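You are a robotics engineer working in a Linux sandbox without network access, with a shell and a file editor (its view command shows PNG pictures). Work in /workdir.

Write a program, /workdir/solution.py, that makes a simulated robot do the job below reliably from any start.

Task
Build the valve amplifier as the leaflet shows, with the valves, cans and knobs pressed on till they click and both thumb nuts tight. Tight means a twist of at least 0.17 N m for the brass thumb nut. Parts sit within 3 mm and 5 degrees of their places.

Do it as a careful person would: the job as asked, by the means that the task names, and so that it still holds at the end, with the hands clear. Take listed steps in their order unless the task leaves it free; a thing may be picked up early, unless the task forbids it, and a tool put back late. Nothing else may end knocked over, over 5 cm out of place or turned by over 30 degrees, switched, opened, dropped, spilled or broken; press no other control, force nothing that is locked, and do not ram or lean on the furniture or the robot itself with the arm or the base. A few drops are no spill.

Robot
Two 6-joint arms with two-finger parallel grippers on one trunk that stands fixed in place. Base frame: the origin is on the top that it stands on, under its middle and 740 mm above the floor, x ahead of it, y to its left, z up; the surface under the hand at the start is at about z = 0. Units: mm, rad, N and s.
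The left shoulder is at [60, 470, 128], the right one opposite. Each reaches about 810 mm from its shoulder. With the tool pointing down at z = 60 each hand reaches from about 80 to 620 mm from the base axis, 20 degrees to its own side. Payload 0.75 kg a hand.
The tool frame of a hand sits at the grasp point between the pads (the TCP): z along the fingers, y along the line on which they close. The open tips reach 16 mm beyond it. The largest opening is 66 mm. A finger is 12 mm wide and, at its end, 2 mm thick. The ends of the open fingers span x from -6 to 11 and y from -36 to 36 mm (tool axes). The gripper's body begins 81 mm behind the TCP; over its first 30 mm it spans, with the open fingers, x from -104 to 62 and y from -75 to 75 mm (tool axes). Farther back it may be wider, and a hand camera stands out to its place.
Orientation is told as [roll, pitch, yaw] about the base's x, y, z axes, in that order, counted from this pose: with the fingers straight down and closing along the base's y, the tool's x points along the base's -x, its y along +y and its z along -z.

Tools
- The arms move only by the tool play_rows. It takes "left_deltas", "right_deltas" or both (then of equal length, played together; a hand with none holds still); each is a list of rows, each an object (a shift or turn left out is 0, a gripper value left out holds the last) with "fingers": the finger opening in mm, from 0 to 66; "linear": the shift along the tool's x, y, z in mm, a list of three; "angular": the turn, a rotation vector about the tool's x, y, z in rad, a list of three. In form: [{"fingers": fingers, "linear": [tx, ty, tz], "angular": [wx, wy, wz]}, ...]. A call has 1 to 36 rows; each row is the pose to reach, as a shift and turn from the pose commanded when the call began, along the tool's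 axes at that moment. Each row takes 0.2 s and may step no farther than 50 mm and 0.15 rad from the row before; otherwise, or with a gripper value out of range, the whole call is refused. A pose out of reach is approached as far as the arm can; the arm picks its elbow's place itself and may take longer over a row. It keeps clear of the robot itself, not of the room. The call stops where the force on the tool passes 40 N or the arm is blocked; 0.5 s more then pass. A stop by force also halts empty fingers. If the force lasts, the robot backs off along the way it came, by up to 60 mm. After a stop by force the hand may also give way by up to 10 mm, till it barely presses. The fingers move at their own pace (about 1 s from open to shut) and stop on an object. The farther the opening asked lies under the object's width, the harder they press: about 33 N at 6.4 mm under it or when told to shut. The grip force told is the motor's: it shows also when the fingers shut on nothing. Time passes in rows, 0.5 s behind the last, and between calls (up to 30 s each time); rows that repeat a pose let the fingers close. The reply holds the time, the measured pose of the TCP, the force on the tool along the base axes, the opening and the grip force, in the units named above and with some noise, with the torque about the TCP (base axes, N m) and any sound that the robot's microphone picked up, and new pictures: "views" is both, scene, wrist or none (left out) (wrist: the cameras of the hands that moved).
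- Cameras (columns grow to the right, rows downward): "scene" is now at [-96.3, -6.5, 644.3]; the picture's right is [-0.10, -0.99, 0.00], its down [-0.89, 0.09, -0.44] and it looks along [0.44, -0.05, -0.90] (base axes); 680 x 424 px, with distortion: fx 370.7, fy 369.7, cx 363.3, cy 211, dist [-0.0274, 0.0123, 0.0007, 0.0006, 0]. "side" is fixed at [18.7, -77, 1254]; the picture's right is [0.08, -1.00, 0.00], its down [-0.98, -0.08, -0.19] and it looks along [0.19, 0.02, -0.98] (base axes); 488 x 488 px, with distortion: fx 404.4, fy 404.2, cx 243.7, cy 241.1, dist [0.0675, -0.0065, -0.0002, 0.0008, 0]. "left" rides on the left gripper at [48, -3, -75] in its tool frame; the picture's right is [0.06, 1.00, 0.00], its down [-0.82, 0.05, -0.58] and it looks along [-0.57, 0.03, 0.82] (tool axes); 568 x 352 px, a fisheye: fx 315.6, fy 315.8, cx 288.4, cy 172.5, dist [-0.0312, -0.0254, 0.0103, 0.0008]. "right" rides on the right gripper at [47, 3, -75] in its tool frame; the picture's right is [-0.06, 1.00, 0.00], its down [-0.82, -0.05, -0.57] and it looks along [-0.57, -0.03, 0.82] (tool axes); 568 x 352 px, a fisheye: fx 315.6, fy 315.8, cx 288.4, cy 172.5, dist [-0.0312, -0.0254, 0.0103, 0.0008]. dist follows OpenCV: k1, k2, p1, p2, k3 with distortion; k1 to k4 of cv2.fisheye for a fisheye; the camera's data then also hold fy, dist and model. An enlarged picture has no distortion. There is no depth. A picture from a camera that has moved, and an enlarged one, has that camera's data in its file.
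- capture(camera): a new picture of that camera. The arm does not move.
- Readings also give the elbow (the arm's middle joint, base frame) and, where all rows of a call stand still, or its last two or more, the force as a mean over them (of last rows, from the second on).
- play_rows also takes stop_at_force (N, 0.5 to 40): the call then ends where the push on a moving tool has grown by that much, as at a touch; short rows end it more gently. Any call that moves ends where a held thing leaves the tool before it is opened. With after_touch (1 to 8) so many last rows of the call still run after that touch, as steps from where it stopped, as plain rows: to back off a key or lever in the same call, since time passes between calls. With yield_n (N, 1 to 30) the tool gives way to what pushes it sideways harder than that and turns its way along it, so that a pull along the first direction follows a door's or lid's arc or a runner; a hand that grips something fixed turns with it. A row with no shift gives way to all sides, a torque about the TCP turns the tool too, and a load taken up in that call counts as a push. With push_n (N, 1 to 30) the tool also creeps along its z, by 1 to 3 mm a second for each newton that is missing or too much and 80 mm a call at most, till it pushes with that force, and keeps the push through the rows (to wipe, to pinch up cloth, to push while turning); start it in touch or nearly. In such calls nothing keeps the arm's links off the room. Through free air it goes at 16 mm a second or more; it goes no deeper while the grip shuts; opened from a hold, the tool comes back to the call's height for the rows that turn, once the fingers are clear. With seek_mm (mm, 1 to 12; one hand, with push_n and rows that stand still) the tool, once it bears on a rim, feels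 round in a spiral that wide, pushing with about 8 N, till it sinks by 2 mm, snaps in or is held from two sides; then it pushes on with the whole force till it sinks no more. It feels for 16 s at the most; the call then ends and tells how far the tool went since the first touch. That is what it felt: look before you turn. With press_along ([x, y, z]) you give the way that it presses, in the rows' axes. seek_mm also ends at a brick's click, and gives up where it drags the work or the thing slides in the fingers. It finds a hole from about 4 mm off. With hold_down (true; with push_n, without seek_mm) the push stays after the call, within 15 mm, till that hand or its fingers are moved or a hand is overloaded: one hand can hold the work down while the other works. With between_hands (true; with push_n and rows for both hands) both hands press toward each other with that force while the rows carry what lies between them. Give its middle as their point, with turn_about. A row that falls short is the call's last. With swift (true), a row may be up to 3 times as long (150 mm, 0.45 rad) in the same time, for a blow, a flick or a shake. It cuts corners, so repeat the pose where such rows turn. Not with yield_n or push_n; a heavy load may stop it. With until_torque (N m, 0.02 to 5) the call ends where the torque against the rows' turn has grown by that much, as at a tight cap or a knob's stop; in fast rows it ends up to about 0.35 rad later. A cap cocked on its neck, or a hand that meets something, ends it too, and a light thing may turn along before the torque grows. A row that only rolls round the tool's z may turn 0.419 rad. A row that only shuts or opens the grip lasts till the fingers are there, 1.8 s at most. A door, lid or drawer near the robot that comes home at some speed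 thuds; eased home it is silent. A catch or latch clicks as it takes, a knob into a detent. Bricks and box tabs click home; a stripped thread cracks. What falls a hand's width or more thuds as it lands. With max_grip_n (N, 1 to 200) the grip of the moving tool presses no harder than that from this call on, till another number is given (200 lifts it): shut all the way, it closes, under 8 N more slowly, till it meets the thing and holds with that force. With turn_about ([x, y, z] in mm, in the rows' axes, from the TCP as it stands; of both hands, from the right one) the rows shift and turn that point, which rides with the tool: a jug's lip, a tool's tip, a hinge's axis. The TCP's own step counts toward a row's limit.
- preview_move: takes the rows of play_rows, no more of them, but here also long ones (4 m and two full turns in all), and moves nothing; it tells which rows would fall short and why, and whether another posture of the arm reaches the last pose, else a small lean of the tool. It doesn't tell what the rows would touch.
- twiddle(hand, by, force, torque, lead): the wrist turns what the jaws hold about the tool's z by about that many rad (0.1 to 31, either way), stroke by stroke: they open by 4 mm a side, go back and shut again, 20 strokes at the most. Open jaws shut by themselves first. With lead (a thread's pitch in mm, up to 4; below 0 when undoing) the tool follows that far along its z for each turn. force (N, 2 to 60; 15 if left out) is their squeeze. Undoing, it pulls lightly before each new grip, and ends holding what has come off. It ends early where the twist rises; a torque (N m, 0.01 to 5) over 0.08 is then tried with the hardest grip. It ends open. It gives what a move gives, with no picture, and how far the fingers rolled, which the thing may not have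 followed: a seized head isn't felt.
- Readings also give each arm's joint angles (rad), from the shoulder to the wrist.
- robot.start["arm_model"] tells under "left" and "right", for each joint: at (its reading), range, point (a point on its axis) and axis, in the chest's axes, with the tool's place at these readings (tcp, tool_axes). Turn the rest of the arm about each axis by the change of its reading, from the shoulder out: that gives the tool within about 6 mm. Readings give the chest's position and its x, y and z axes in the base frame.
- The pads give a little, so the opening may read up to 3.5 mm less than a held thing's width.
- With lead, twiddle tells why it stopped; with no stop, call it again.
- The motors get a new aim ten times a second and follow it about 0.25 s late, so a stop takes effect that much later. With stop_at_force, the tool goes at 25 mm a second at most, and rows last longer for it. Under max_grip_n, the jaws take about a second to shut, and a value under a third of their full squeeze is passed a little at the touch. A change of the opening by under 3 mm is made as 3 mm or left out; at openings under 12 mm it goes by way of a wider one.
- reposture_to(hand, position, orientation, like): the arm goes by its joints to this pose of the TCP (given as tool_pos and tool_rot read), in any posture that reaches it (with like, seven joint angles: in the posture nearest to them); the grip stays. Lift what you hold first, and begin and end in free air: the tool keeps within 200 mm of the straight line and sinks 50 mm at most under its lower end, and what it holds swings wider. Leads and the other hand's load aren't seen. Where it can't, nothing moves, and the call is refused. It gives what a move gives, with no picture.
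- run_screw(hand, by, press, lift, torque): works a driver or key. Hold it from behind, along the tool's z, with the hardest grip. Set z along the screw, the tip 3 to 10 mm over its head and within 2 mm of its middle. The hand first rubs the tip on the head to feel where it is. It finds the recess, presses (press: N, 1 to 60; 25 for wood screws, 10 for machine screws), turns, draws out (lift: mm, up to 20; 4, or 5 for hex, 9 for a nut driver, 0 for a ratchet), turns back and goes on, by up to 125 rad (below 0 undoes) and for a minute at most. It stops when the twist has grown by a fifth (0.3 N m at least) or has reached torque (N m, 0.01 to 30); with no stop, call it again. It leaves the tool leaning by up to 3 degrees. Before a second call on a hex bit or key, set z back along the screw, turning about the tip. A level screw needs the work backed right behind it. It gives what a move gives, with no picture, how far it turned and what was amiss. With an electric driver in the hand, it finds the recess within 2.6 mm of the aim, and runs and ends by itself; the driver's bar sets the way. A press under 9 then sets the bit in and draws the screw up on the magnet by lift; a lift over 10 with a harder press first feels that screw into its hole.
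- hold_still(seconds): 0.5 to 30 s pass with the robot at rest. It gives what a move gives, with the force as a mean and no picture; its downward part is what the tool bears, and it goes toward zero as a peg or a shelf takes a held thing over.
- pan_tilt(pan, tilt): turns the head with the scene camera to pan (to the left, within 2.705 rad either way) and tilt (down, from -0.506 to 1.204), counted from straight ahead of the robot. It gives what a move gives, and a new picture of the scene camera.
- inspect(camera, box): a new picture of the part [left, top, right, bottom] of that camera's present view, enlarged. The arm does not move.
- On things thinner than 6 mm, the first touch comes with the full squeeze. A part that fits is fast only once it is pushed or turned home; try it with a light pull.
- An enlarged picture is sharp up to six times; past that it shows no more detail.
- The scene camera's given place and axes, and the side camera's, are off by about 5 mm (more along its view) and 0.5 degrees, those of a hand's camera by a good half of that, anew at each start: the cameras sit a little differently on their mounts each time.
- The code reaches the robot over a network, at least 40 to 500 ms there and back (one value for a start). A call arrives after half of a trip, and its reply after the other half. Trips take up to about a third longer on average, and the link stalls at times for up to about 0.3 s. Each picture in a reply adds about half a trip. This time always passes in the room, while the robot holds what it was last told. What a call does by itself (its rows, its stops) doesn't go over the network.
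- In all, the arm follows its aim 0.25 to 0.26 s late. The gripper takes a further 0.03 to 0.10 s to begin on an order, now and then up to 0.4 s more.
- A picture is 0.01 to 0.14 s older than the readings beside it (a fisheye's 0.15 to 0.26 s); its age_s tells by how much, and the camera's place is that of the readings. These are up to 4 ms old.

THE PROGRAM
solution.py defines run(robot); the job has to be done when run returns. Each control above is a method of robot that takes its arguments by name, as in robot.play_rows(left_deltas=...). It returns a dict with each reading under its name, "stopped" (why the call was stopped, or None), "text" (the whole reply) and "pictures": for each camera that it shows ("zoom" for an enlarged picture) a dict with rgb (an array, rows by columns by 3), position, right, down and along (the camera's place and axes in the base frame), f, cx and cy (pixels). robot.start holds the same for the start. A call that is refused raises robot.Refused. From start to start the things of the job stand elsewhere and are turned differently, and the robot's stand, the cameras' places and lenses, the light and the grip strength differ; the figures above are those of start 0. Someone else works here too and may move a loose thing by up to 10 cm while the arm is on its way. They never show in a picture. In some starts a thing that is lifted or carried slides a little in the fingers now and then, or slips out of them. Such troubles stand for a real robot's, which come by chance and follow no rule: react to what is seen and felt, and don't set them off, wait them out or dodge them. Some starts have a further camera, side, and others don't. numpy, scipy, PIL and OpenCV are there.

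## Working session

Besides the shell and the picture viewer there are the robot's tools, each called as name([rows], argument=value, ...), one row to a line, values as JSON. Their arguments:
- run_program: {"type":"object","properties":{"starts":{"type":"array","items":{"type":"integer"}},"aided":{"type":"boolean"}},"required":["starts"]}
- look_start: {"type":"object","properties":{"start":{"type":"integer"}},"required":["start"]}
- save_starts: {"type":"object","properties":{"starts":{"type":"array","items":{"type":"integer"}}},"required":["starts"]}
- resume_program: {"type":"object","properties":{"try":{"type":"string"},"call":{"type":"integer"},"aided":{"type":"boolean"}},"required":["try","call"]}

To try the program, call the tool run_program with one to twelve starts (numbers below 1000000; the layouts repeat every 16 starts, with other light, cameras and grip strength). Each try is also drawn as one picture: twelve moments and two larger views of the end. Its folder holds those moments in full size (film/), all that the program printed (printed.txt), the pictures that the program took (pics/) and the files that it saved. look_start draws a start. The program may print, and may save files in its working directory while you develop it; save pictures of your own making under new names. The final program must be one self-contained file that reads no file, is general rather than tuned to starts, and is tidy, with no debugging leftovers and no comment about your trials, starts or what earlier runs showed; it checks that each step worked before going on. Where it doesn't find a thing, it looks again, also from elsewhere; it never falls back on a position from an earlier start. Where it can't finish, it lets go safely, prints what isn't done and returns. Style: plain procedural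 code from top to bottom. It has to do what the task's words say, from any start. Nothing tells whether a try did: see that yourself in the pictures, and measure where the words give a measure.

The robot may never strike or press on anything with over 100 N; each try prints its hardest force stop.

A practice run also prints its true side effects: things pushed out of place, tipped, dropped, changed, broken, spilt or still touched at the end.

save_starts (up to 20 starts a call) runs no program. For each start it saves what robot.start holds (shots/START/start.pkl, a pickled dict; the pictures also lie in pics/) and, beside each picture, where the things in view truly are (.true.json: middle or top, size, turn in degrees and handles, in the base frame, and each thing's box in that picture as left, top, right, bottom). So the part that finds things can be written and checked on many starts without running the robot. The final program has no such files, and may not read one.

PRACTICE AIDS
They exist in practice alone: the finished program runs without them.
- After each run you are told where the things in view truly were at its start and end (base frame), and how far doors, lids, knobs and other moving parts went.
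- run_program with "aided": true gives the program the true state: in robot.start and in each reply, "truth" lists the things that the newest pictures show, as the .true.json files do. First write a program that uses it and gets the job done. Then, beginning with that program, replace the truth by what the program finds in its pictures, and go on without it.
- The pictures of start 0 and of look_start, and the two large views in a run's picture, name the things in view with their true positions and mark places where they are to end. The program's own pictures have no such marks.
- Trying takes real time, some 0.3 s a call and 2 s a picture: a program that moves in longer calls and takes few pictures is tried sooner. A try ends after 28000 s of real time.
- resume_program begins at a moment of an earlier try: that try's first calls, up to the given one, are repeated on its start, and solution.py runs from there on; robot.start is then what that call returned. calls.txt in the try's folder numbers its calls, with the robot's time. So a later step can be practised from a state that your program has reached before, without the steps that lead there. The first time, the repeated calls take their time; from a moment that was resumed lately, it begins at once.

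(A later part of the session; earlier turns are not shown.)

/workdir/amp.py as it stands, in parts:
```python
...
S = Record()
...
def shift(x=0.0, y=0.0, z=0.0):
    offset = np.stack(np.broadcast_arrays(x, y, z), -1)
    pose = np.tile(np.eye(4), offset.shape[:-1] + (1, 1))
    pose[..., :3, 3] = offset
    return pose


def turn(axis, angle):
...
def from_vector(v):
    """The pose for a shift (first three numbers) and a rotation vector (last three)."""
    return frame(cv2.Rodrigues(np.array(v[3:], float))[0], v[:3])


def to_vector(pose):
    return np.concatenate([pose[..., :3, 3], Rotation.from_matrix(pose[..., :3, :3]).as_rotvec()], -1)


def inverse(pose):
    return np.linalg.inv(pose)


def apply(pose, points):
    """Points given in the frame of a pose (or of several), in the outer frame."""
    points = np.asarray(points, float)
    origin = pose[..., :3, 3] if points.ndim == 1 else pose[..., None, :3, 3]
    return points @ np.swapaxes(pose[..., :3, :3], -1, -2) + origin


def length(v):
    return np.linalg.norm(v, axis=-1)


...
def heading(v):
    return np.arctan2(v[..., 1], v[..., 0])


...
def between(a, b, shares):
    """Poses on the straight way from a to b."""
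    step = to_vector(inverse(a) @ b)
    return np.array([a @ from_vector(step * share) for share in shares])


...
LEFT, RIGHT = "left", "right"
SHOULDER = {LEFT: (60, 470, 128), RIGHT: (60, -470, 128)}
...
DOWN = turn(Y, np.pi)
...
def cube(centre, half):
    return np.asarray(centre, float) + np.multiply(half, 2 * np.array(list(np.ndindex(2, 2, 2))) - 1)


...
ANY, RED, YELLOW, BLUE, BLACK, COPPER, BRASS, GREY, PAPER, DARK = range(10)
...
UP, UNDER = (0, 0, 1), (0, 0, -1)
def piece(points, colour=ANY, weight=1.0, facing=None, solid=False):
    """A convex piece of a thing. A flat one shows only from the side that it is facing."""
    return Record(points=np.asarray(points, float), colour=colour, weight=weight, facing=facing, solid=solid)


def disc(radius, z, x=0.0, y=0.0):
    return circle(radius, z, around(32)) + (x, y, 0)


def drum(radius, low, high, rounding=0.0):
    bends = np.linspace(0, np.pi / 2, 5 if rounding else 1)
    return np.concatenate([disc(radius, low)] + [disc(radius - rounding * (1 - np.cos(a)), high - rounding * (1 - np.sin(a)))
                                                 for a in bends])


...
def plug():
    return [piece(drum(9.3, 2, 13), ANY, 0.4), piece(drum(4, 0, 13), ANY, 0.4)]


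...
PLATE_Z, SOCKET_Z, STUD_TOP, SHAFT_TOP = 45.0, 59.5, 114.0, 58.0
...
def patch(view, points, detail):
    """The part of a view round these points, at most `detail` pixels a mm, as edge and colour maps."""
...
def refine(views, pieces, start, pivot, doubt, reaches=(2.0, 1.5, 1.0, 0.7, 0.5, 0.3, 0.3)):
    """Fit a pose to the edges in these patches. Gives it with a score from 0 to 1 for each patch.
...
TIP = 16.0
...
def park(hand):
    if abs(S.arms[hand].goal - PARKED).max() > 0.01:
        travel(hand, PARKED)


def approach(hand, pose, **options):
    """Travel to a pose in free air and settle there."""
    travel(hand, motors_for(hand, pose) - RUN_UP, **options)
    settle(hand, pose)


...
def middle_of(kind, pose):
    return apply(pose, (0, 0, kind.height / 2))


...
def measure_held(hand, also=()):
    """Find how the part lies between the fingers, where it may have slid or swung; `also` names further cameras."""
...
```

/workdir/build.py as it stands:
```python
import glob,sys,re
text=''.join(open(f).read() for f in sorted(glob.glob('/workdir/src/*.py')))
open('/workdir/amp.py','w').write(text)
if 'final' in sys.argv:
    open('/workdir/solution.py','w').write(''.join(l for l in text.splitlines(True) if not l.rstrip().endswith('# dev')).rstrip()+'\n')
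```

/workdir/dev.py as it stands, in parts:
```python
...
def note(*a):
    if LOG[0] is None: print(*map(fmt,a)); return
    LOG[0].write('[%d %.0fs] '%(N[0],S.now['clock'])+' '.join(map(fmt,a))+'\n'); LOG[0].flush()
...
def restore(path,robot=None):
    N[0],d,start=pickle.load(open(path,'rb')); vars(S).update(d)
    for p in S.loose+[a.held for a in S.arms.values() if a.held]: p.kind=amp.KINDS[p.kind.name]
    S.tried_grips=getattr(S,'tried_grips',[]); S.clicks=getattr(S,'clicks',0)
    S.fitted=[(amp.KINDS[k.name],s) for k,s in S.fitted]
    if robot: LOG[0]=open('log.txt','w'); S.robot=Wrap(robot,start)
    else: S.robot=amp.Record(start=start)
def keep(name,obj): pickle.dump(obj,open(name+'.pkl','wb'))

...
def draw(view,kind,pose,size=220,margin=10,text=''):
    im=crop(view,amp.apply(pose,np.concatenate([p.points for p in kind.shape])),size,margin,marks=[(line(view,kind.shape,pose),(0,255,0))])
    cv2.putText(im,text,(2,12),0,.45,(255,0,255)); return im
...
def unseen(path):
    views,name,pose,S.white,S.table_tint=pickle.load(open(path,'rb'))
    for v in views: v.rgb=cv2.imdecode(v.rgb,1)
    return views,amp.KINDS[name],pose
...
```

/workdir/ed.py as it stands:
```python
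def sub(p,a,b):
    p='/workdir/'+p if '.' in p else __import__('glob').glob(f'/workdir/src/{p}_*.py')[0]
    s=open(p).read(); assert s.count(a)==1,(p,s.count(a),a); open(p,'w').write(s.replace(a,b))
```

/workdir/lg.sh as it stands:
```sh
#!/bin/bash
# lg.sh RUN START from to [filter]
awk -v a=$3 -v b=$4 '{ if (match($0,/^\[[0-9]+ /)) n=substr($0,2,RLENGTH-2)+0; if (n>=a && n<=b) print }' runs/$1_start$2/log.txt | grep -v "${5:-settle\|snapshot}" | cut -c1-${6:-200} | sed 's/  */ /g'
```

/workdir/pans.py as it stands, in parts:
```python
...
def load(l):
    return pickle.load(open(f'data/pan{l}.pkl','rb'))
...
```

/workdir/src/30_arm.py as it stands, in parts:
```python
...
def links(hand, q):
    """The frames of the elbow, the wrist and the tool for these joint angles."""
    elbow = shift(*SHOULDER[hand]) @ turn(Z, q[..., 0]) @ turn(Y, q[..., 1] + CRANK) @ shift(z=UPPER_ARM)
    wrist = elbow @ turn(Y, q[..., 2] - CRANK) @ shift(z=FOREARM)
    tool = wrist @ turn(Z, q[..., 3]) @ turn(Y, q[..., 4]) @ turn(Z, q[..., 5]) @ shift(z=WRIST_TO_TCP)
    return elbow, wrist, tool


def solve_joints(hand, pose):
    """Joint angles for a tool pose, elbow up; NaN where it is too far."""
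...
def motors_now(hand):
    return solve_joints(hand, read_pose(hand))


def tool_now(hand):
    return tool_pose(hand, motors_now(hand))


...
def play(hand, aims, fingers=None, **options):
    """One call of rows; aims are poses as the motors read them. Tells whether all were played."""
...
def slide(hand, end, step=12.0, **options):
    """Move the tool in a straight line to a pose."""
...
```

```bash
cd /workdir && ./lg.sh 024 1 530 556 "settle\|snapshot\|survey\|travel" 170; for s in 0 1 2 4 6; do echo start $s; grep -h -B1 "pushed 28" runs/024_start$s/log.txt | grep -v "^--" | sed 's/.*pushed//; s/{} 0.00//; s/None//; s/  */ /g' | paste - - | cut -c1-150; done
```

```text
[532 1077s] reached [-0.72 -2.22 0.47] [2.85 0.45 6.83] None
[533 1078s] closed right 26.60 [-0.25 0.13 56.47 0. -0. 1.56]
[537 1087s] held right [0.42] [ 0.08 -0.88 1.81 0. 0.04 0. ] [0.42, 0.41, 0.44, 0.3]
[537 1087s] turn 11.07 4.40 0.86 [ 0.89 0.14 1.81 -0.04 1.18 1.75]
[540 1092s] held right [0.34 0.43] [-1.57 0.09 2.86 0. 0.02 -0. ] [0.39, 0.38, 0.39, 0.35]
[544 1100s] lowered [ 2.42 -1.07 15.65] stopped in row 2 ( [-2.1, -2.3, -2.3]
[545 1102s] pushed 8 {} 0.00 [-0.53 -1.9 5.81] None [-4.0, 0.5, 14.8] 26.60 0
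[546 1105s] pushed 28 {} 0.00 [-1.42 -7.47 3.12] None [-8.1, -1.1, 27.6] 26.60 0
[547 1108s] pushed 1.50 {} 0.00 [-0.28 -5.01 4.49] None [-2.3, 0.5, 3.4] 26.20 0
start 0
 8 [-0.26 0.35 0.48] [0.2, -1.1, 0.8] 29.20 0	 28 [-0.07 0.92 -1.11] [-2.8, -6.8, 29.0] 29.60 1
 8 [-0.33 -0.39 0.25] [1.0, -0.4, 8.7] 28.50 0	 28 [-0.19 1.12 -3.31] [-5.7, -8.3, 28.2] 28.10 1
 8 [-0.34 -0.54 0.61] [0.3, 0.5, 7.9] 28.50 0	 28 [-1.02 0.64 -3.22] [-4.7, -5.5, 30.1] 28.50 1
 8 [-0.41 -0.11 1.26] [-1.4, -0.5, 6.3] 28.10 0	 28 [-1.48 1.3 0.03] [-5.9, -4.8, 28.9] 28.10 1
 8 {'seek_mm': 3} 0.00 [-2.16 -0.85 -1.42] stopped in row 8 ( [-0.4, -2.7, 8.3] 28.50 0	 28 [-3.41 -0.52 -2.34] [-2.8, -9.1, 26.2] 28.50 1
 8 [ 0.08 -0.19 0.7 ] [1.2, 0.3, 9.4] 26.30 0	 28 [-0.09 0.33 -0.41] [-3.9, -6.7, 27.5] 26.30 1
 8 [ 0.36 -0.26 0.08] [-0.4, -1.5, 3.5] 26.60 0	 28 [-0.35 1.65 -1.47] [-2.6, -6.5, 28.5] 26.60 1
 8 [-0. 0.87 1.8 ] [-1.6, -1.5, 15.7] 26.60 0	 28 [ 2.25 0.83 -2.73] [-6.8, -8.2, 32.3] 25.20 1
 8 [0.24 0.6 0.67] [-2.2, -1.1, 17.8] 26.60 1	 28 [ 2.13 0.51 -2.98] [-6.3, -9.1, 35.8] 25.50 1
start 1
 8 {'seek_mm': 3} 0.00 [ 6.28 3.87 -1.23] stopped in row 8 ( [0.9, 0.8, 3.2] 29.30 0	 28 [ 4.39 6.56 -27.86] [0.2, 1.2, 3.9] 28.90 0
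 8 [ 0.02 -1.19 0.89] [-0.5, -2.9, 6.6] 28.50 0	 28 [-0.59 -4.86 -7.56] [-5.1, -4.6, 23.6] 28.50 1
 8 {'seek_mm': 5} 0.00 [-0.37 -1.41 -1.96] stopped in row 8 ( [0.3, -1.5, 6.2] 28.10 0	 28 [-0.74 -3.3 -7.55] [-11.0, -9.1, 24.7] 28.50 1
 8 [-0.48 0.88 -0.42] [-3.1, -3.5, 4.3] 28.10 0	 28 [-2.29 3.31 -2.24] [-3.9, -6.2, 29.6] 28.50 1
 8 [-0.59 0.34 -0.76] [-0.8, -0.8, 4.4] 28.10 0	 28 [-1.85 1.17 -2.3 ] [-3.9, -5.0, 28.3] 28.50 1
 8 [-0.51 0.38 0.23] [-2.6, -1.5, 7.3] 26.60 0	 28 [-1.01 -0.09 -1.24] [-6.4, -6.6, 28.6] 26.60 1
 8 [-0.53 -1.9 5.81] [-4.0, 0.5, 14.8] 26.60 0	 28 [-1.42 -7.47 3.12] [-8.1, -1.1, 27.6] 26.60 0
 8 [0.04 0.51 2.78] [0.8, -0.3, 10.0] 26.20 0	 28 [ 1.06 0.49 -1.16] [-4.5, -11.6, 29.7] 25.50 1
 8 [-0.71 0.24 0.19] [-2.7, -5.2, 9.0] 26.20 0	 28 [-0.53 0.12 -5.04] stopped in row 9 ( [1.0, 1.8, 4.9] 25.80 1
start 2
 8 [-0.21 -0. 1.29] [0.0, -1.6, 8.4] 29.40 0	 28 [ 2.36 -2.72 -0.44] [-2.3, -4.2, 30.7] 29.40 1
 8 [ 0.51 -0.74 1.69] [2.2, 0.3, 9.1] 28.20 0	 28 [-1.37 -2.58 -2.74] [-4.2, -5.7, 28.0] 28.50 1
 8 [-0.28 -1.34 0.14] [-1.5, -2.7, 4.9] 28.50 0	 28 [-0.91 -4.41 -6.51] [-2.5, -3.6, 25.9] 28.50 1
 8 [-0.09 -0.59 1.24] [0.2, -1.5, 7.7] 28.20 0	 28 [-2.01 1.3 -0.3 ] [-2.7, -6.6, 30.4] 28.50 1
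 8 [-0.33 -0.09 0.8 ] [-0.8, -2.7, 5.3] 28.50 0	 28 [-1.75 -1.29 -0.83] [-2.6, -5.2, 29.7] 28.50 1
 8 [ 0.15 -0.25 1.59] [-0.3, -0.1, 6.0] 26.60 0	 28 [-0.08 -1.3 -0.06] [-5.9, -7.3, 30.1] 26.90 1
 8 {'seek_mm': 3} 0.00 [-0.1 1.86 0.37] stopped in row 8 ( [-1.0, -1.3, 6.5] 26.60 0	 28 [-1.33 -1.95 -0.72] [-5.5, -6.4, 29.6] 26.90 1
start 4
 8 [ 0.66 0.9 -2.04] [1.2, -3.7, 11.2] 29.30 1	 28 [ 0.11 1.63 -2.6 ] [-3.4, -11.0, 36.3] 29.40 1
 8 [-1.04 -0.32 0.93] [1.8, -0.4, 8.4] 28.20 0	 28 [-2.09 1.25 -6.21] [-4.4, -9.7, 27.1] 28.50 1
 8 [-1.09 0.34 1.71] [0.4, -0.7, 2.4] 28.30 0	 28 [-1.52 0.36 -5.62] [-3.2, -12.2, 27.0] 28.40 1
 8 [-1.39 0.9 0.13] [-0.4, -0.9, 2.6] 28.30 0	 28 [-2.37 1.12 -1.44] [-5.9, -5.1, 27.6] 28.40 1
 8 [-1.26 -0.15 1.86] [0.8, -0.6, 5.3] 28.20 0	 28 [-2.69 -0.61 0.09] [-1.5, -7.6, 29.5] 28.30 1
 8 [-0.53 -0.3 1.31] [0.1, -1.9, 9.0] 26.50 0	 28 [-0.97 0.28 -0.04] [-2.8, -8.4, 30.6] 26.50 1
 8 {'seek_mm': 3} 0.00 [-0.15 1.56 0.37] stopped in row 8 ( [-0.4, -1.8, 8.1] 26.30 0	 28 [-0.82 -0.7 -1. ] [-5.5, -12.6, 32.4] 26.40 1
 8 [0.15 0.93 2.57] [-1.8, -4.0, 14.9] 26.50 0	 28 [ 1.99 1.87 -2.91] [-6.0, -14.0, 30.5] 25.20 1
 8 [0.38 1.04 2.59] [-1.4, -4.3, 8.4] 26.50 0	 28 [ 3.45 1.75 -3.75] [-3.7, -15.0, 35.1] 25.10 1
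start 6
 8 [-0.13 0.18 0.75] [-0.3, -2.4, 6.1] 29.10 0	 28 [ 1.37 2.35 -1.11] [-4.8, -7.8, 29.4] 29.10 1
 8 {'seek_mm': 3} 0.00 [-0.36 -1.56 0.49] stopped in row 8 ( [1.8, 2.3, 5.2] 28.20 0	 28 [-0.16 5.78 -6.52] [-3.0, -3.2, 24.6] 28.50 1
 8 [-0.23 0.42 1.36] [-2.7, -3.7, 7.6] 28.20 0	 28 [ 0.39 5.17 -7.58] [-5.0, -6.0, 23.8] 28.20 1
 8 [-0.28 -0.19 1.42] [0.8, 0.3, 10.0] 28.20 0	 28 [-2.3 2.73 -0.41] [-5.3, -9.6, 29.2] 28.20 1
 8 [ 0.59 0.44 -1.24] [-0.5, -1.3, 6.2] 28.20 0	 28 [ 0.93 -1.79 -3.33] [-3.1, -6.6, 28.0] 28.20 1
 8 {'seek_mm': 5} 0.00 [ 0.11 -0.03 0.76] [-3.1, 0.3, 5.6] 26.40 0	 28 [-0.17 -0.72 -0.7 ] [-8.7, -6.9, 29.0] 26.40 1
```

```bash
cd /workdir && python3 - <<'E'
from ed import sub
sub('44','''    shape = [piece(drum(radius, 13, 31.5, 0.8), colour, 1.6, solid=True), piece(drum(glass, 31.5, height, 7.5), ANY, 0.7),
             piece(disc(radius, 13), colour, 0.5, UNDER), piece(disc(radius - 0.5, 31.5), ANY, 0.5, UP),
             piece(disc(glass - 0.9, 36), ANY, 0.3), piece(disc(glass - 0.9, height - 15.5), ANY, 0.3)] + plug()
''','''    dome = np.concatenate([disc((glass - 2.2) * np.cos(a), height - 8.7 + 4.8 * np.sin(a)) for a in np.linspace(-1.3, 1.3, 7)])
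    shape = [piece(drum(radius, 13, 31.5, 0.8), colour, 1.6, solid=True), piece(drum(glass, 31.5, height, 7.5), ANY, 0.5),
             piece(disc(radius, 13), colour, 0.5, UNDER), piece(disc(radius - 0.5, 31.5), ANY, 0.5, UP), piece(dome, ANY, 0.5, solid=True),
             *(piece(disc(glass - 0.7, z), ANY, 0.4, solid=True) for z in (36, height - 15.5))] + plug()
''')
sub('46','''            if nearer < far and part.facing is None or nearer < 0:''','''            if nearer < far:''')
sub('44','''     *(piece(cube((side * 26, 0, 25), (0, 10, 25)), GREY, 0.5, (side, 0, 0)) for side in (-1, 1))],''','''     *(piece(cube((side * 26, 0, 37), (0, 10, 13)), GREY, 0.7, (side, 0, 0)) for side in (-1, 1))],''')
E
python3 build.py; cat > solution.py <<'E'
import sys; sys.path.insert(0,'/workdir')
from dev import *; from amp import *
def run(robot):
    restore('/workdir/runs/024_start0/s0.pkl',robot)
    data=[]
    rnd=np.random.default_rng(1)
    for hand,spot,lean in ((RIGHT,(200,-95),0),(RIGHT,(330,-110),.25),(LEFT,(300,-100),.4)):
        p=apply(S.chassis,(rnd.uniform(-10,10),-50,PLATE_Z))
        yaw=heading(p-SHOULDER[hand])
        tool=shift(*p)@turn(Z,yaw)@turn(Y,-lean)@DOWN@shift(z=-TIP)
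        approach(hand,shift(z=15)@tool,fingers=8)
        slide(hand,shift(z=-1)@tool)
        a0=S.arms[hand].aim
        for k in range(22):
            d=np.r_[rnd.uniform(-1,1,3)*(8,14,0)+(0,0,rnd.uniform(0,9)),rnd.uniform(-1,1,3)*(.04,.03,.1)]
            ok=play(hand,np.array([a0@from_vector(d)]*3))
            data.append((hand,solve_joints(hand,S.arms[hand].aim),motors_now(hand),S.now[hand+'_contact_force'],S.now[hand+'_wrist_torque']))
            if not ok: break
        slide(hand,shift(z=40)@tool); park(hand)
    keep('k',data)
E
python3 -c "
import pickle,sys; sys.path.insert(0,'/workdir'); import amp; print(pickle.load(open('runs/024_start0/s0.pkl','rb'))[0])"
```

```text
62
```

resume_program(try="024_start0", call=62)

```text
start 0: the program crashed; ended at 124 s after 11 calls; force stops 0; side effects: amp base is still touched; picture: runs/025_start0/film.png
truly, at the start (base frame, mm): amplifier chassis middle [247.0, -153.0, 57.0], turned -178.0 degrees; valve guard middle [478.0, -101.0, 19.0], turned -93.0 degrees; output transformer middle [507.0, -389.0, 25.0], turned 93.0 degrees; valve shield middle [345.0, -376.0, 33.0], turned -163.0 degrees; guard spacer middle [311.0, -477.0, 26.0], turned -139.0 degrees; output transformer middle [615.0, -508.0, 25.0], turned -157.0 degrees; valve shield middle [189.0, -411.0, 33.0], turned 74.0 degrees; guard spacer middle [361.0, -287.0, 26.0], turned -63.0 degrees; rectifier valve middle [208.0, 152.0, 16.0], turned 64.0 degrees; capacitor can middle [451.0, 79.0, 15.0], turned -7.0 degrees; capacitor can middle [468.0, 303.0, 15.0], turned 89.0 degrees; input valve middle [222.0, 6.0, 15.0], turned -71.0 degrees; input valve middle [142.0, 108.0, 15.0], turned 65.0 degrees; power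 valve middle [351.0, 22.0, 15.0], turned -11.0 degrees; power valve middle [252.0, 139.0, 15.0], turned 163.0 degrees; brass thumb nut middle [230.0, -340.0, 7.0], turned -163.0 degrees
truly, at the end (base frame, mm): amplifier chassis middle [247.0, -153.0, 57.0], turned -178.0 degrees; valve guard middle [478.0, -101.0, 19.0], turned -93.0 degrees; output transformer middle [507.0, -389.0, 25.0], turned 93.0 degrees; valve shield middle [345.0, -376.0, 33.0], turned -163.0 degrees; guard spacer middle [311.0, -477.0, 26.0], turned -139.0 degrees; output transformer middle [615.0, -508.0, 25.0], turned -157.0 degrees; valve shield middle [189.0, -411.0, 33.0], turned 74.0 degrees; guard spacer middle [361.0, -287.0, 26.0], turned -63.0 degrees; rectifier valve middle [208.0, 152.0, 16.0], turned 64.0 degrees; capacitor can middle [451.0, 79.0, 15.0], turned -7.0 degrees; capacitor can middle [468.0, 303.0, 15.0], turned 89.0 degrees; input valve middle [222.0, 6.0, 15.0], turned -71.0 degrees; input valve middle [142.0, 108.0, 15.0], turned 65.0 degrees; power valve middle [351.0, 22.0, 15.0], turned -11.0 degrees; power valve middle [252.0, 139.0, 15.0], turned 163.0 degrees; brass thumb nut middle [230.0, -340.0, 7.0], turned -163.0 degrees
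Traceback (most recent call last):
  File "solution.py", line 16, in run
    ok=play(hand,np.array([a0@from_vector(d)]*3))
  File "/workdir/amp.py", line 200, in play
    reply = act("play_rows", **{hand + "_deltas": rows}, **options)
  File "/workdir/amp.py", line 184, in act
    raise Trouble(f"the robot refused a call: {refusal}") from None
amp.Trouble: the robot refused a call: row 1 steps farther than a row can; nothing moved
```

```bash
cd /workdir && sed -i 's/ok=play(hand,np.array(\[a0@from_vector(d)\]\*3))/ok=play(hand,between(S.arms[hand].aim,a0@from_vector(d),[.5,1,1,1]))/' solution.py
```

```text
(no output)
```

resume_program(try="024_start0", call=62)

```text
start 0: the program ran to its end; ended at 263 s after 87 calls; force stops 0; side effects: none; picture: runs/026_start0/film.png
truly, at the start (base frame, mm): amplifier chassis middle [247.0, -153.0, 57.0], turned -178.0 degrees; valve guard middle [478.0, -101.0, 19.0], turned -93.0 degrees; output transformer middle [507.0, -389.0, 25.0], turned 93.0 degrees; valve shield middle [345.0, -376.0, 33.0], turned -163.0 degrees; guard spacer middle [311.0, -477.0, 26.0], turned -139.0 degrees; output transformer middle [615.0, -508.0, 25.0], turned -157.0 degrees; valve shield middle [189.0, -411.0, 33.0], turned 74.0 degrees; guard spacer middle [361.0, -287.0, 26.0], turned -63.0 degrees; rectifier valve middle [208.0, 152.0, 16.0], turned 64.0 degrees; capacitor can middle [451.0, 79.0, 15.0], turned -7.0 degrees; capacitor can middle [468.0, 303.0, 15.0], turned 89.0 degrees; input valve middle [222.0, 6.0, 15.0], turned -71.0 degrees; input valve middle [142.0, 108.0, 15.0], turned 65.0 degrees; power valve middle [351.0, 22.0, 15.0], turned -11.0 degrees; power valve middle [252.0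, 139.0, 15.0], turned 163.0 degrees; brass thumb nut middle [230.0, -340.0, 7.0], turned -163.0 degrees
truly, at the end (base frame, mm): amplifier chassis middle [247.0, -153.0, 57.0], turned -178.0 degrees; valve guard middle [478.0, -101.0, 19.0], turned -93.0 degrees; output transformer middle [507.0, -389.0, 25.0], turned 93.0 degrees; valve shield middle [345.0, -376.0, 33.0], turned -163.0 degrees; guard spacer middle [311.0, -477.0, 26.0], turned -139.0 degrees; output transformer middle [615.0, -508.0, 25.0], turned -157.0 degrees; valve shield middle [189.0, -411.0, 33.0], turned 74.0 degrees; guard spacer middle [361.0, -287.0, 26.0], turned -63.0 degrees; rectifier valve middle [208.0, 152.0, 16.0], turned 64.0 degrees; capacitor can middle [451.0, 79.0, 15.0], turned -7.0 degrees; capacitor can middle [468.0, 303.0, 15.0], turned 89.0 degrees; input valve middle [222.0, 6.0, 15.0], turned -71.0 degrees; input valve middle [142.0, 108.0, 15.0], turned 65.0 degrees; power valve middle [351.0, 22.0, 15.0], turned -11.0 degrees; power valve middle [252.0, 139.0, 15.0], turned 163.0 degrees; brass thumb nut middle [230.0, -340.0, 7.0], turned -163.0 degrees
```

```bash
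cd /workdir && cat > t2.py <<'E'
from dev import *; from amp import *
D=pickle.load(open('runs/026_start0/k.pkl','rb'))
def jac(h,q):
    T=links(h,q)[2]; return np.array([np.r_[(t[:3,3]-T[:3,3])/1000,Rotation.from_matrix(t[:3,:3]@T[:3,:3].T).as_rotvec()]/1e-5 for t in links(h,q+1e-5*np.eye(6))[2]])
for g in range(3):
    d=D[22*g:22*g+22]
    dq=np.array([a-q for h,a,q,F,M in d]); tau=np.array([-jac(h,q)@np.r_[F,M] for h,a,q,F,M in d])
    print(d[0][0],'F',np.array([x[3] for x in d]).std(0),np.array([x[3] for x in d]).mean(0))
    for j in range(6):
        k,c=np.polyfit(dq[:,j],tau[:,j],1); print('  joint',j,'k %.1f c %.2f  res %.2f  dq std %.4f'%(k,c,np.std(tau[:,j]-k*dq[:,j]-c),dq[:,j].std()))
E
python3 t2.py
```

```text
right F [5.13 6.44 4.26] [-1.11 -0.73 13.06]
  joint 0 k 131.4 c -0.08  res 0.45  dq std 0.0139
  joint 1 k 10.5 c 5.14  res 1.73  dq std 0.0054
  joint 2 k 271.0 c 2.13  res 1.04  dq std 0.0088
  joint 3 k 75.5 c -0.03  res 0.34  dq std 0.0111
  joint 4 k 91.7 c -0.15  res 1.11  dq std 0.0088
  joint 5 k 5.1 c -0.01  res 0.04  dq std 0.0069
right F [4.99 6.34 3.55] [-0.58 -1.35 12.94]
  joint 0 k 139.0 c -0.09  res 0.43  dq std 0.0126
  joint 1 k 58.8 c 4.39  res 1.37  dq std 0.0076
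  joint 2 k 263.0 c 2.67  res 0.70  dq std 0.0095
  joint 3 k 66.5 c -0.00  res 0.33  dq std 0.0096
  joint 4 k 113.5 c -0.02  res 1.00  dq std 0.0081
  joint 5 k 4.9 c 0.00  res 0.05  dq std 0.0077
left F [3.13 7.32 2.91] [0.03 0.3  9.49]
  joint 0 k 145.0 c -0.07  res 0.36  dq std 0.0093
  joint 1 k -135.5 c 6.22  res 1.81  dq std 0.0066
  joint 2 k 196.2 c 2.59  res 1.28  dq std 0.0121
  joint 3 k 50.2 c 0.04  res 0.21  dq std 0.0073
  joint 4 k 72.8 c 0.55  res 1.42  dq std 0.0084
  joint 5 k 3.0 c -0.00  res 0.04  dq std 0.0063
```

```bash
cd /workdir && cat > solution.py <<'E'
import sys; sys.path.insert(0,'/workdir')
from dev import *; from amp import *
K=np.array([135,250,250,65,100,5.])
def jac(h,q):
    T=links(h,q)[2]; return np.array([np.r_[(t[:3,3]-T[:3,3])/1000,Rotation.from_matrix(t[:3,:3]@T[:3,:3].T).as_rotvec()]/1e-5 for t in links(h,q+1e-5*np.eye(6))[2]])
def run(robot):
    restore('/workdir/runs/024_start0/s0.pkl',robot)
    for hand,lean in ((RIGHT,0),(RIGHT,.3),(LEFT,.4)):
        p=apply(S.chassis,(0,-50,PLATE_Z))
        yaw=heading(p-SHOULDER[hand])
        tool=shift(*p)@turn(Z,yaw)@turn(Y,-lean)@DOWN@shift(z=-TIP)
        approach(hand,shift(z=15)@tool,fingers=8)
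        slide(hand,shift(z=-1)@tool)
        a0=solve_joints(hand,S.arms[hand].aim); q0=motors_now(hand); t0=tool_now(hand)
        for F in (0,8,16,24,28,0):
            a=a0+jac(hand,q0)[:,:3]@(0,0,-F)/K
            ok=play(hand,between(S.arms[hand].aim,links(hand,a)[2],[.3,.6,1,1,1,1,1,1]))
            q=motors_now(hand); tau=-jac(hand,q)@np.r_[S.now[hand+'_contact_force'],S.now[hand+'_wrist_torque']]
            note(hand,lean,F,S.now[hand+'_contact_force'],tool_now(hand)[:3,3]-t0[:3,3],'dq',(1000*(a-q))[[1,2,4]],'tau',tau[[1,2,4]])
            if not ok: break
        slide(hand,shift(z=40)@tool); park(hand)
E
```

```text
(no output)
```

resume_program(try="024_start0", call=62)

```text
start 0: the program ran to its end; ended at 205 s after 42 calls; force stops 1, the hardest at 41 N; side effects: none; picture: runs/027_start0/film.png
truly, at the start (base frame, mm): amplifier chassis middle [247.0, -153.0, 57.0], turned -178.0 degrees; valve guard middle [478.0, -101.0, 19.0], turned -93.0 degrees; output transformer middle [507.0, -389.0, 25.0], turned 93.0 degrees; valve shield middle [345.0, -376.0, 33.0], turned -163.0 degrees; guard spacer middle [311.0, -477.0, 26.0], turned -139.0 degrees; output transformer middle [615.0, -508.0, 25.0], turned -157.0 degrees; valve shield middle [189.0, -411.0, 33.0], turned 74.0 degrees; guard spacer middle [361.0, -287.0, 26.0], turned -63.0 degrees; rectifier valve middle [208.0, 152.0, 16.0], turned 64.0 degrees; capacitor can middle [451.0, 79.0, 15.0], turned -7.0 degrees; capacitor can middle [468.0, 303.0, 15.0], turned 89.0 degrees; input valve middle [222.0, 6.0, 15.0], turned -71.0 degrees; input valve middle [142.0, 108.0, 15.0], turned 65.0 degrees; power valve middle [351.0, 22.0, 15.0], turned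 -11.0 degrees; power valve middle [252.0, 139.0, 15.0], turned 163.0 degrees; brass thumb nut middle [230.0, -340.0, 7.0], turned -163.0 degrees
truly, at the end (base frame, mm): amplifier chassis middle [247.0, -153.0, 57.0], turned -178.0 degrees; valve guard middle [478.0, -101.0, 19.0], turned -93.0 degrees; output transformer middle [507.0, -389.0, 25.0], turned 93.0 degrees; valve shield middle [345.0, -376.0, 33.0], turned -163.0 degrees; guard spacer middle [311.0, -477.0, 26.0], turned -139.0 degrees; output transformer middle [615.0, -508.0, 25.0], turned -157.0 degrees; valve shield middle [189.0, -411.0, 33.0], turned 74.0 degrees; guard spacer middle [361.0, -287.0, 26.0], turned -63.0 degrees; rectifier valve middle [208.0, 152.0, 16.0], turned 64.0 degrees; capacitor can middle [451.0, 79.0, 15.0], turned -7.0 degrees; capacitor can middle [468.0, 303.0, 15.0], turned 89.0 degrees; input valve middle [222.0, 6.0, 15.0], turned -71.0 degrees; input valve middle [142.0, 108.0, 15.0], turned 65.0 degrees; power valve middle [351.0, 22.0, 15.0], turned -11.0 degrees; power valve middle [252.0, 139.0, 15.0], turned 163.0 degrees; brass thumb nut middle [230.0, -340.0, 7.0], turned -163.0 degrees
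```

```bash
cd /workdir && grep dq runs/027_start0/log.txt | sed 's/  */ /g'
```

```text
[69 120s] right 0 0 [-0.2, -2.6, 7.1] [0. 0. 0.] dq [ 2.58 -3.27 -1.11] tau [ 2.77 1.08 -0.5 ]
[70 123s] right 0 8 [1.8, -1.6, 14.5] [-0.02 -0.01 0.08] dq [15.83 5.28 -1.8 ] tau [ 5.82 3.51 -0.29]
[71 125s] right 0 16 [1.7, 4.1, 26.9] [-0. -0.1 0.1] dq [29.26 13.32 -1.96] tau [11.01 8.24 0.44]
[72 127s] right 0 24 [2.1, 4.4, 35.0] [ 0.01 -0.1 0.11] dq [43.57 19.95 0.29] tau [14.35 10.52 0.49]
[73 130s] right 0 28 [2.9, 2.6, 33.9] [ 0.01 -0.2 0.21] dq [50.55 23.9 -0.03] tau [13.98 9.98 0.41]
[74 132s] right 0 0 [-0.6, -3.7, 5.5] [-0.01 -0.02 -0.01] dq [ 3.72 -5.08 1.46] tau [ 2.05 0.28 -0.71]
[83 153s] right 0.30 0 [-2.1, -3.6, 14.8] [0.02 0.09 0.01] dq [ 5.2 3.8 -7.71] tau [ 5.52 2.83 -0.21]
[84 156s] right 0.30 8 [-1.7, -2.5, 22.9] [ 0.05 -0.04 0.02] dq [20.25 9.89 2.46] tau [8.88 5.72 0.47]
[85 158s] right 0.30 16 [0.3, -0.6, 31.9] [ 0.04 -0.06 0.11] dq [34.33 18.16 9.31] tau [12.68 9.38 1.43]
[86 160s] right 0.30 24 [1.1, 0.7, 39.4] [ 0.12 -0.15 0.16] dq [48.54 26.02 16.74] tau [15.91 12.32 2.24]
[87 162s] right 0.30 28 [-1.6, -2.5, 6.2] [ 0.02 0.04 -0.04] dq [54.31 31.18 19.43] tau [ 2.36 0.89 -0.17]
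[97 186s] left 0.40 0 [0.1, 0.6, 9.2] [-0. 0. -0.] dq [ -8.42 7.31 -10.37] tau [5.3 3.04 0.43]
[98 188s] left 0.40 8 [2.4, -3.2, 16.0] [0.11 0.11 0.01] dq [12.13 15.76 -0.8 ] tau [9.7 6.72 1.79]
[99 191s] left 0.40 16 [3.0, -4.2, 25.9] [0.32 0.22 0.01] dq [33.18 23.02 10.47] tau [15.64 10.59 2.72]
[100 193s] left 0.40 24 [3.9, -9.6, 33.3] [ 0.42 0.32 -0.09] dq [52.39 34.03 16.82] tau [20.46 14.76 4.3 ]
[101 196s] left 0.40 28 [4.7, -12.8, 36.6] [ 0.42 0.42 -0.09] dq [63.5 36.45 23.56] tau [22.7 16.91 5.22]
[102 198s] left 0.40 0 [2.0, -1.7, 5.5] [-0.08 0.12 0.02] dq [-2.44 -5.81 5.69] tau [3.5 2.67 0.89]
```

```bash
cd /workdir && cat > t3.py <<'E'
from dev import *; from amp import *
import glob
def run_measure(views,kind,tool,prior):
    hand=views[0].camera
    it=iter(views)
    amp.look_at_part=lambda *a: next(it); amp.tool_now=lambda h: tool; amp.check_grip=lambda *a: None
    S.arms[hand].held=Record(kind=kind,pose=inverse(tool)@prior)
    out=[]; amp.note=lambda *a: out.append(a)
    try: amp.measure_held(hand,[v.camera for v in views[1:]])
    except Trouble: pass
    return tool@S.arms[hand].held.pose,out[0][2]
rnd=np.random.default_rng(0)
for s in map(int,sys.argv[1].split(',')):
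    restore(f'runs/024_start{s}/s0.pkl')
    for f in sorted(glob.glob(f'runs/024_start{s}/seen/*held.pkl')):
        vs,k,pose=unseen(f)
        if not re.search(sys.argv[2],k.name) or len(vs)<int(sys.argv[3]) or vs[0].camera=='left' and len(vs)==1: continue
        tool=vs[0].pose@inverse(S.arms[vs[0].camera].mount)
        p,sc=run_measure(vs,k,tool,pose)
        d=[]
        for i in range(3):
            pr=tool@shift(rnd.uniform(-5,5),0,rnd.uniform(-8,4))@turn(Y,rnd.uniform(-.25,.25))@inverse(tool)@p
            q,s2=run_measure(vs,k,tool,pr); d.append(length(q[:3,3]-p[:3,3]))
        print(s,f[-13:-9],k.name[:9],sc,'old->new',(inverse(tool)[:3,:3]@(p-pose)[:3,3]),'perturbed',np.array(d))
E
python3 t3.py 1,3,4 "(rect|power|input)" 1
```

```text
1 0191 rectifier [0.33] old->new [-0.28 -0.05  0.39] perturbed [22.81  1.93  0.21]
1 0194 rectifier [0.35 0.32] old->new [0.21 0.19 1.59] perturbed [11.38 11.96  1.53]
1 0379 power val [0.47] old->new [  1.77  -0.67 -10.16] perturbed [54.44  0.36  2.04]
1 0382 power val [0.43 0.51] old->new [-0.02 -0.11  0.13] perturbed [0.15 0.16 0.05]
1 0385 power val [0.44 0.52] old->new [-0.04 -0.03  0.15] perturbed [0.12 0.05 0.2 ]
1 0419 power val [0.53] old->new [-0.14  0.08 -0.  ] perturbed [10.8   0.38  1.18]
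1 0422 power val [0.42 0.55] old->new [0.02 0.01 0.04] perturbed [0.14 0.04 0.03]
1 0479 input val [0.59] old->new [ 0.15 -0.1   1.17] perturbed [0.17 1.65 0.38]
1 0482 input val [0.45 0.53] old->new [-0.07  0.01  0.15] perturbed [0.06 0.05 0.04]
1 0537 input val [0.57] old->new [-0.03 -0.08  0.72] perturbed [ 0.09  0.16 11.23]
1 0540 input val [0.45 0.51] old->new [-0.05  0.03  0.15] perturbed [0.08 0.06 0.05]
3 0251 rectifier [0.3] old->new [-1.43 -0.29 -0.96] perturbed [ 5.42  4.89 10.87]
4 0170 rectifier [0.38] old->new [ 0.27 -0.34 -2.3 ] perturbed [ 2.64 42.8   2.73]
4 0173 rectifier [0.34 0.4 ] old->new [ 0.1  -0.45 -0.79] perturbed [0.54 0.63 0.51]
4 0340 power val [0.45] old->new [ 1.1   0.08 -8.  ] perturbed [0.06 0.27 1.12]
4 0343 power val [0.41 0.51] old->new [ 0.56 -0.15 -0.5 ] perturbed [0.07 0.1  0.08]
4 0346 power val [0.34 0.47] old->new [ 0.12 -0.17 -0.21] perturbed [0.11 0.3  0.14]
4 0401 power val [0.29] old->new [-0.01  0.09 -0.31] perturbed [2.98 1.51 2.42]
4 0404 power val [0.45 0.36] old->new [-0.07 -0.11  0.25] perturbed [0.38 0.17 1.46]
4 0407 power val [0.44 0.41] old->new [-0.03 -0.1   0.21] perturbed [0.22 0.04 0.1 ]
4 0462 input val [0.59] old->new [-0.05  0.04  0.33] perturbed [ 8.82 12.25  1.41]
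4 0465 input val [0.46 0.54] old->new [-0.02 -0.04  0.02] perturbed [0.08 0.09 0.1 ]
4 0520 input val [0.48] old->new [-0.15  0.06  1.08] perturbed [ 1.59  0.75 10.51]
4 0523 input val [0.47 0.5 ] old->new [0.03 0.01 0.08] perturbed [0.02 0.02 0.06]
```

```bash
cd /workdir && cat > t4.py <<'E'
from dev import *; from amp import *
restore('runs/024_start1/s0.pkl')
vs,k,pose=unseen('runs/024_start1/seen/0194_held.pkl')
tool=vs[0].pose@inverse(S.arms['right'].mount)
box=cube(middle_of(k,pose),70)
close=[patch(v,box,4.) for v in vs]
print(to_vector(inverse(tool)@pose@DOWN))
R=[]
for x in (-9,-6,-3,0,3):
  for z in (-9,-4,0,4):
    for sw in (-.1,-.05,0,.05,.1,.15):
        p,s=refine(close,k.shape,tool@shift(x,0,z)@turn(Y,sw)@inverse(tool)@pose,tool,(3,.5,3,.005,.08,.005))
        R.append((s.sum(),s,p))
R.sort(key=lambda r:-r[0]); ims=[]; shown=[]
for t,s,p in R:
    if any(length(p[:3,3]-q[:3,3])<2 for q in shown): continue
    shown.append(p); print(s,to_vector(inverse(tool)@p@inverse(inverse(tool)@pose)),p[:3,3])
    ims.append(np.vstack([draw(v,k,p,400,8) for v in vs]))
    if len(ims)==3: break
cv2.imwrite('v/a.png',np.hstack(ims)[...,::-1])
E
python3 t4.py
```

```text
[-1.59  1.13 92.92 -0.09 -0.08  1.57]
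[0.38 0.45] [-6.58 -0.49  0.84 -0.01  0.12 -0.  ] [ 371.97 -156.79   75.8 ]
[0.27 0.43] [-10.08  -0.6    3.55  -0.01   0.13  -0.  ] [ 374.13 -157.63   72.89]
[0.35 0.36] [-2.44  0.25 -3.77  0.    0.14  0.  ] [ 366.67 -156.31   81.28]
```

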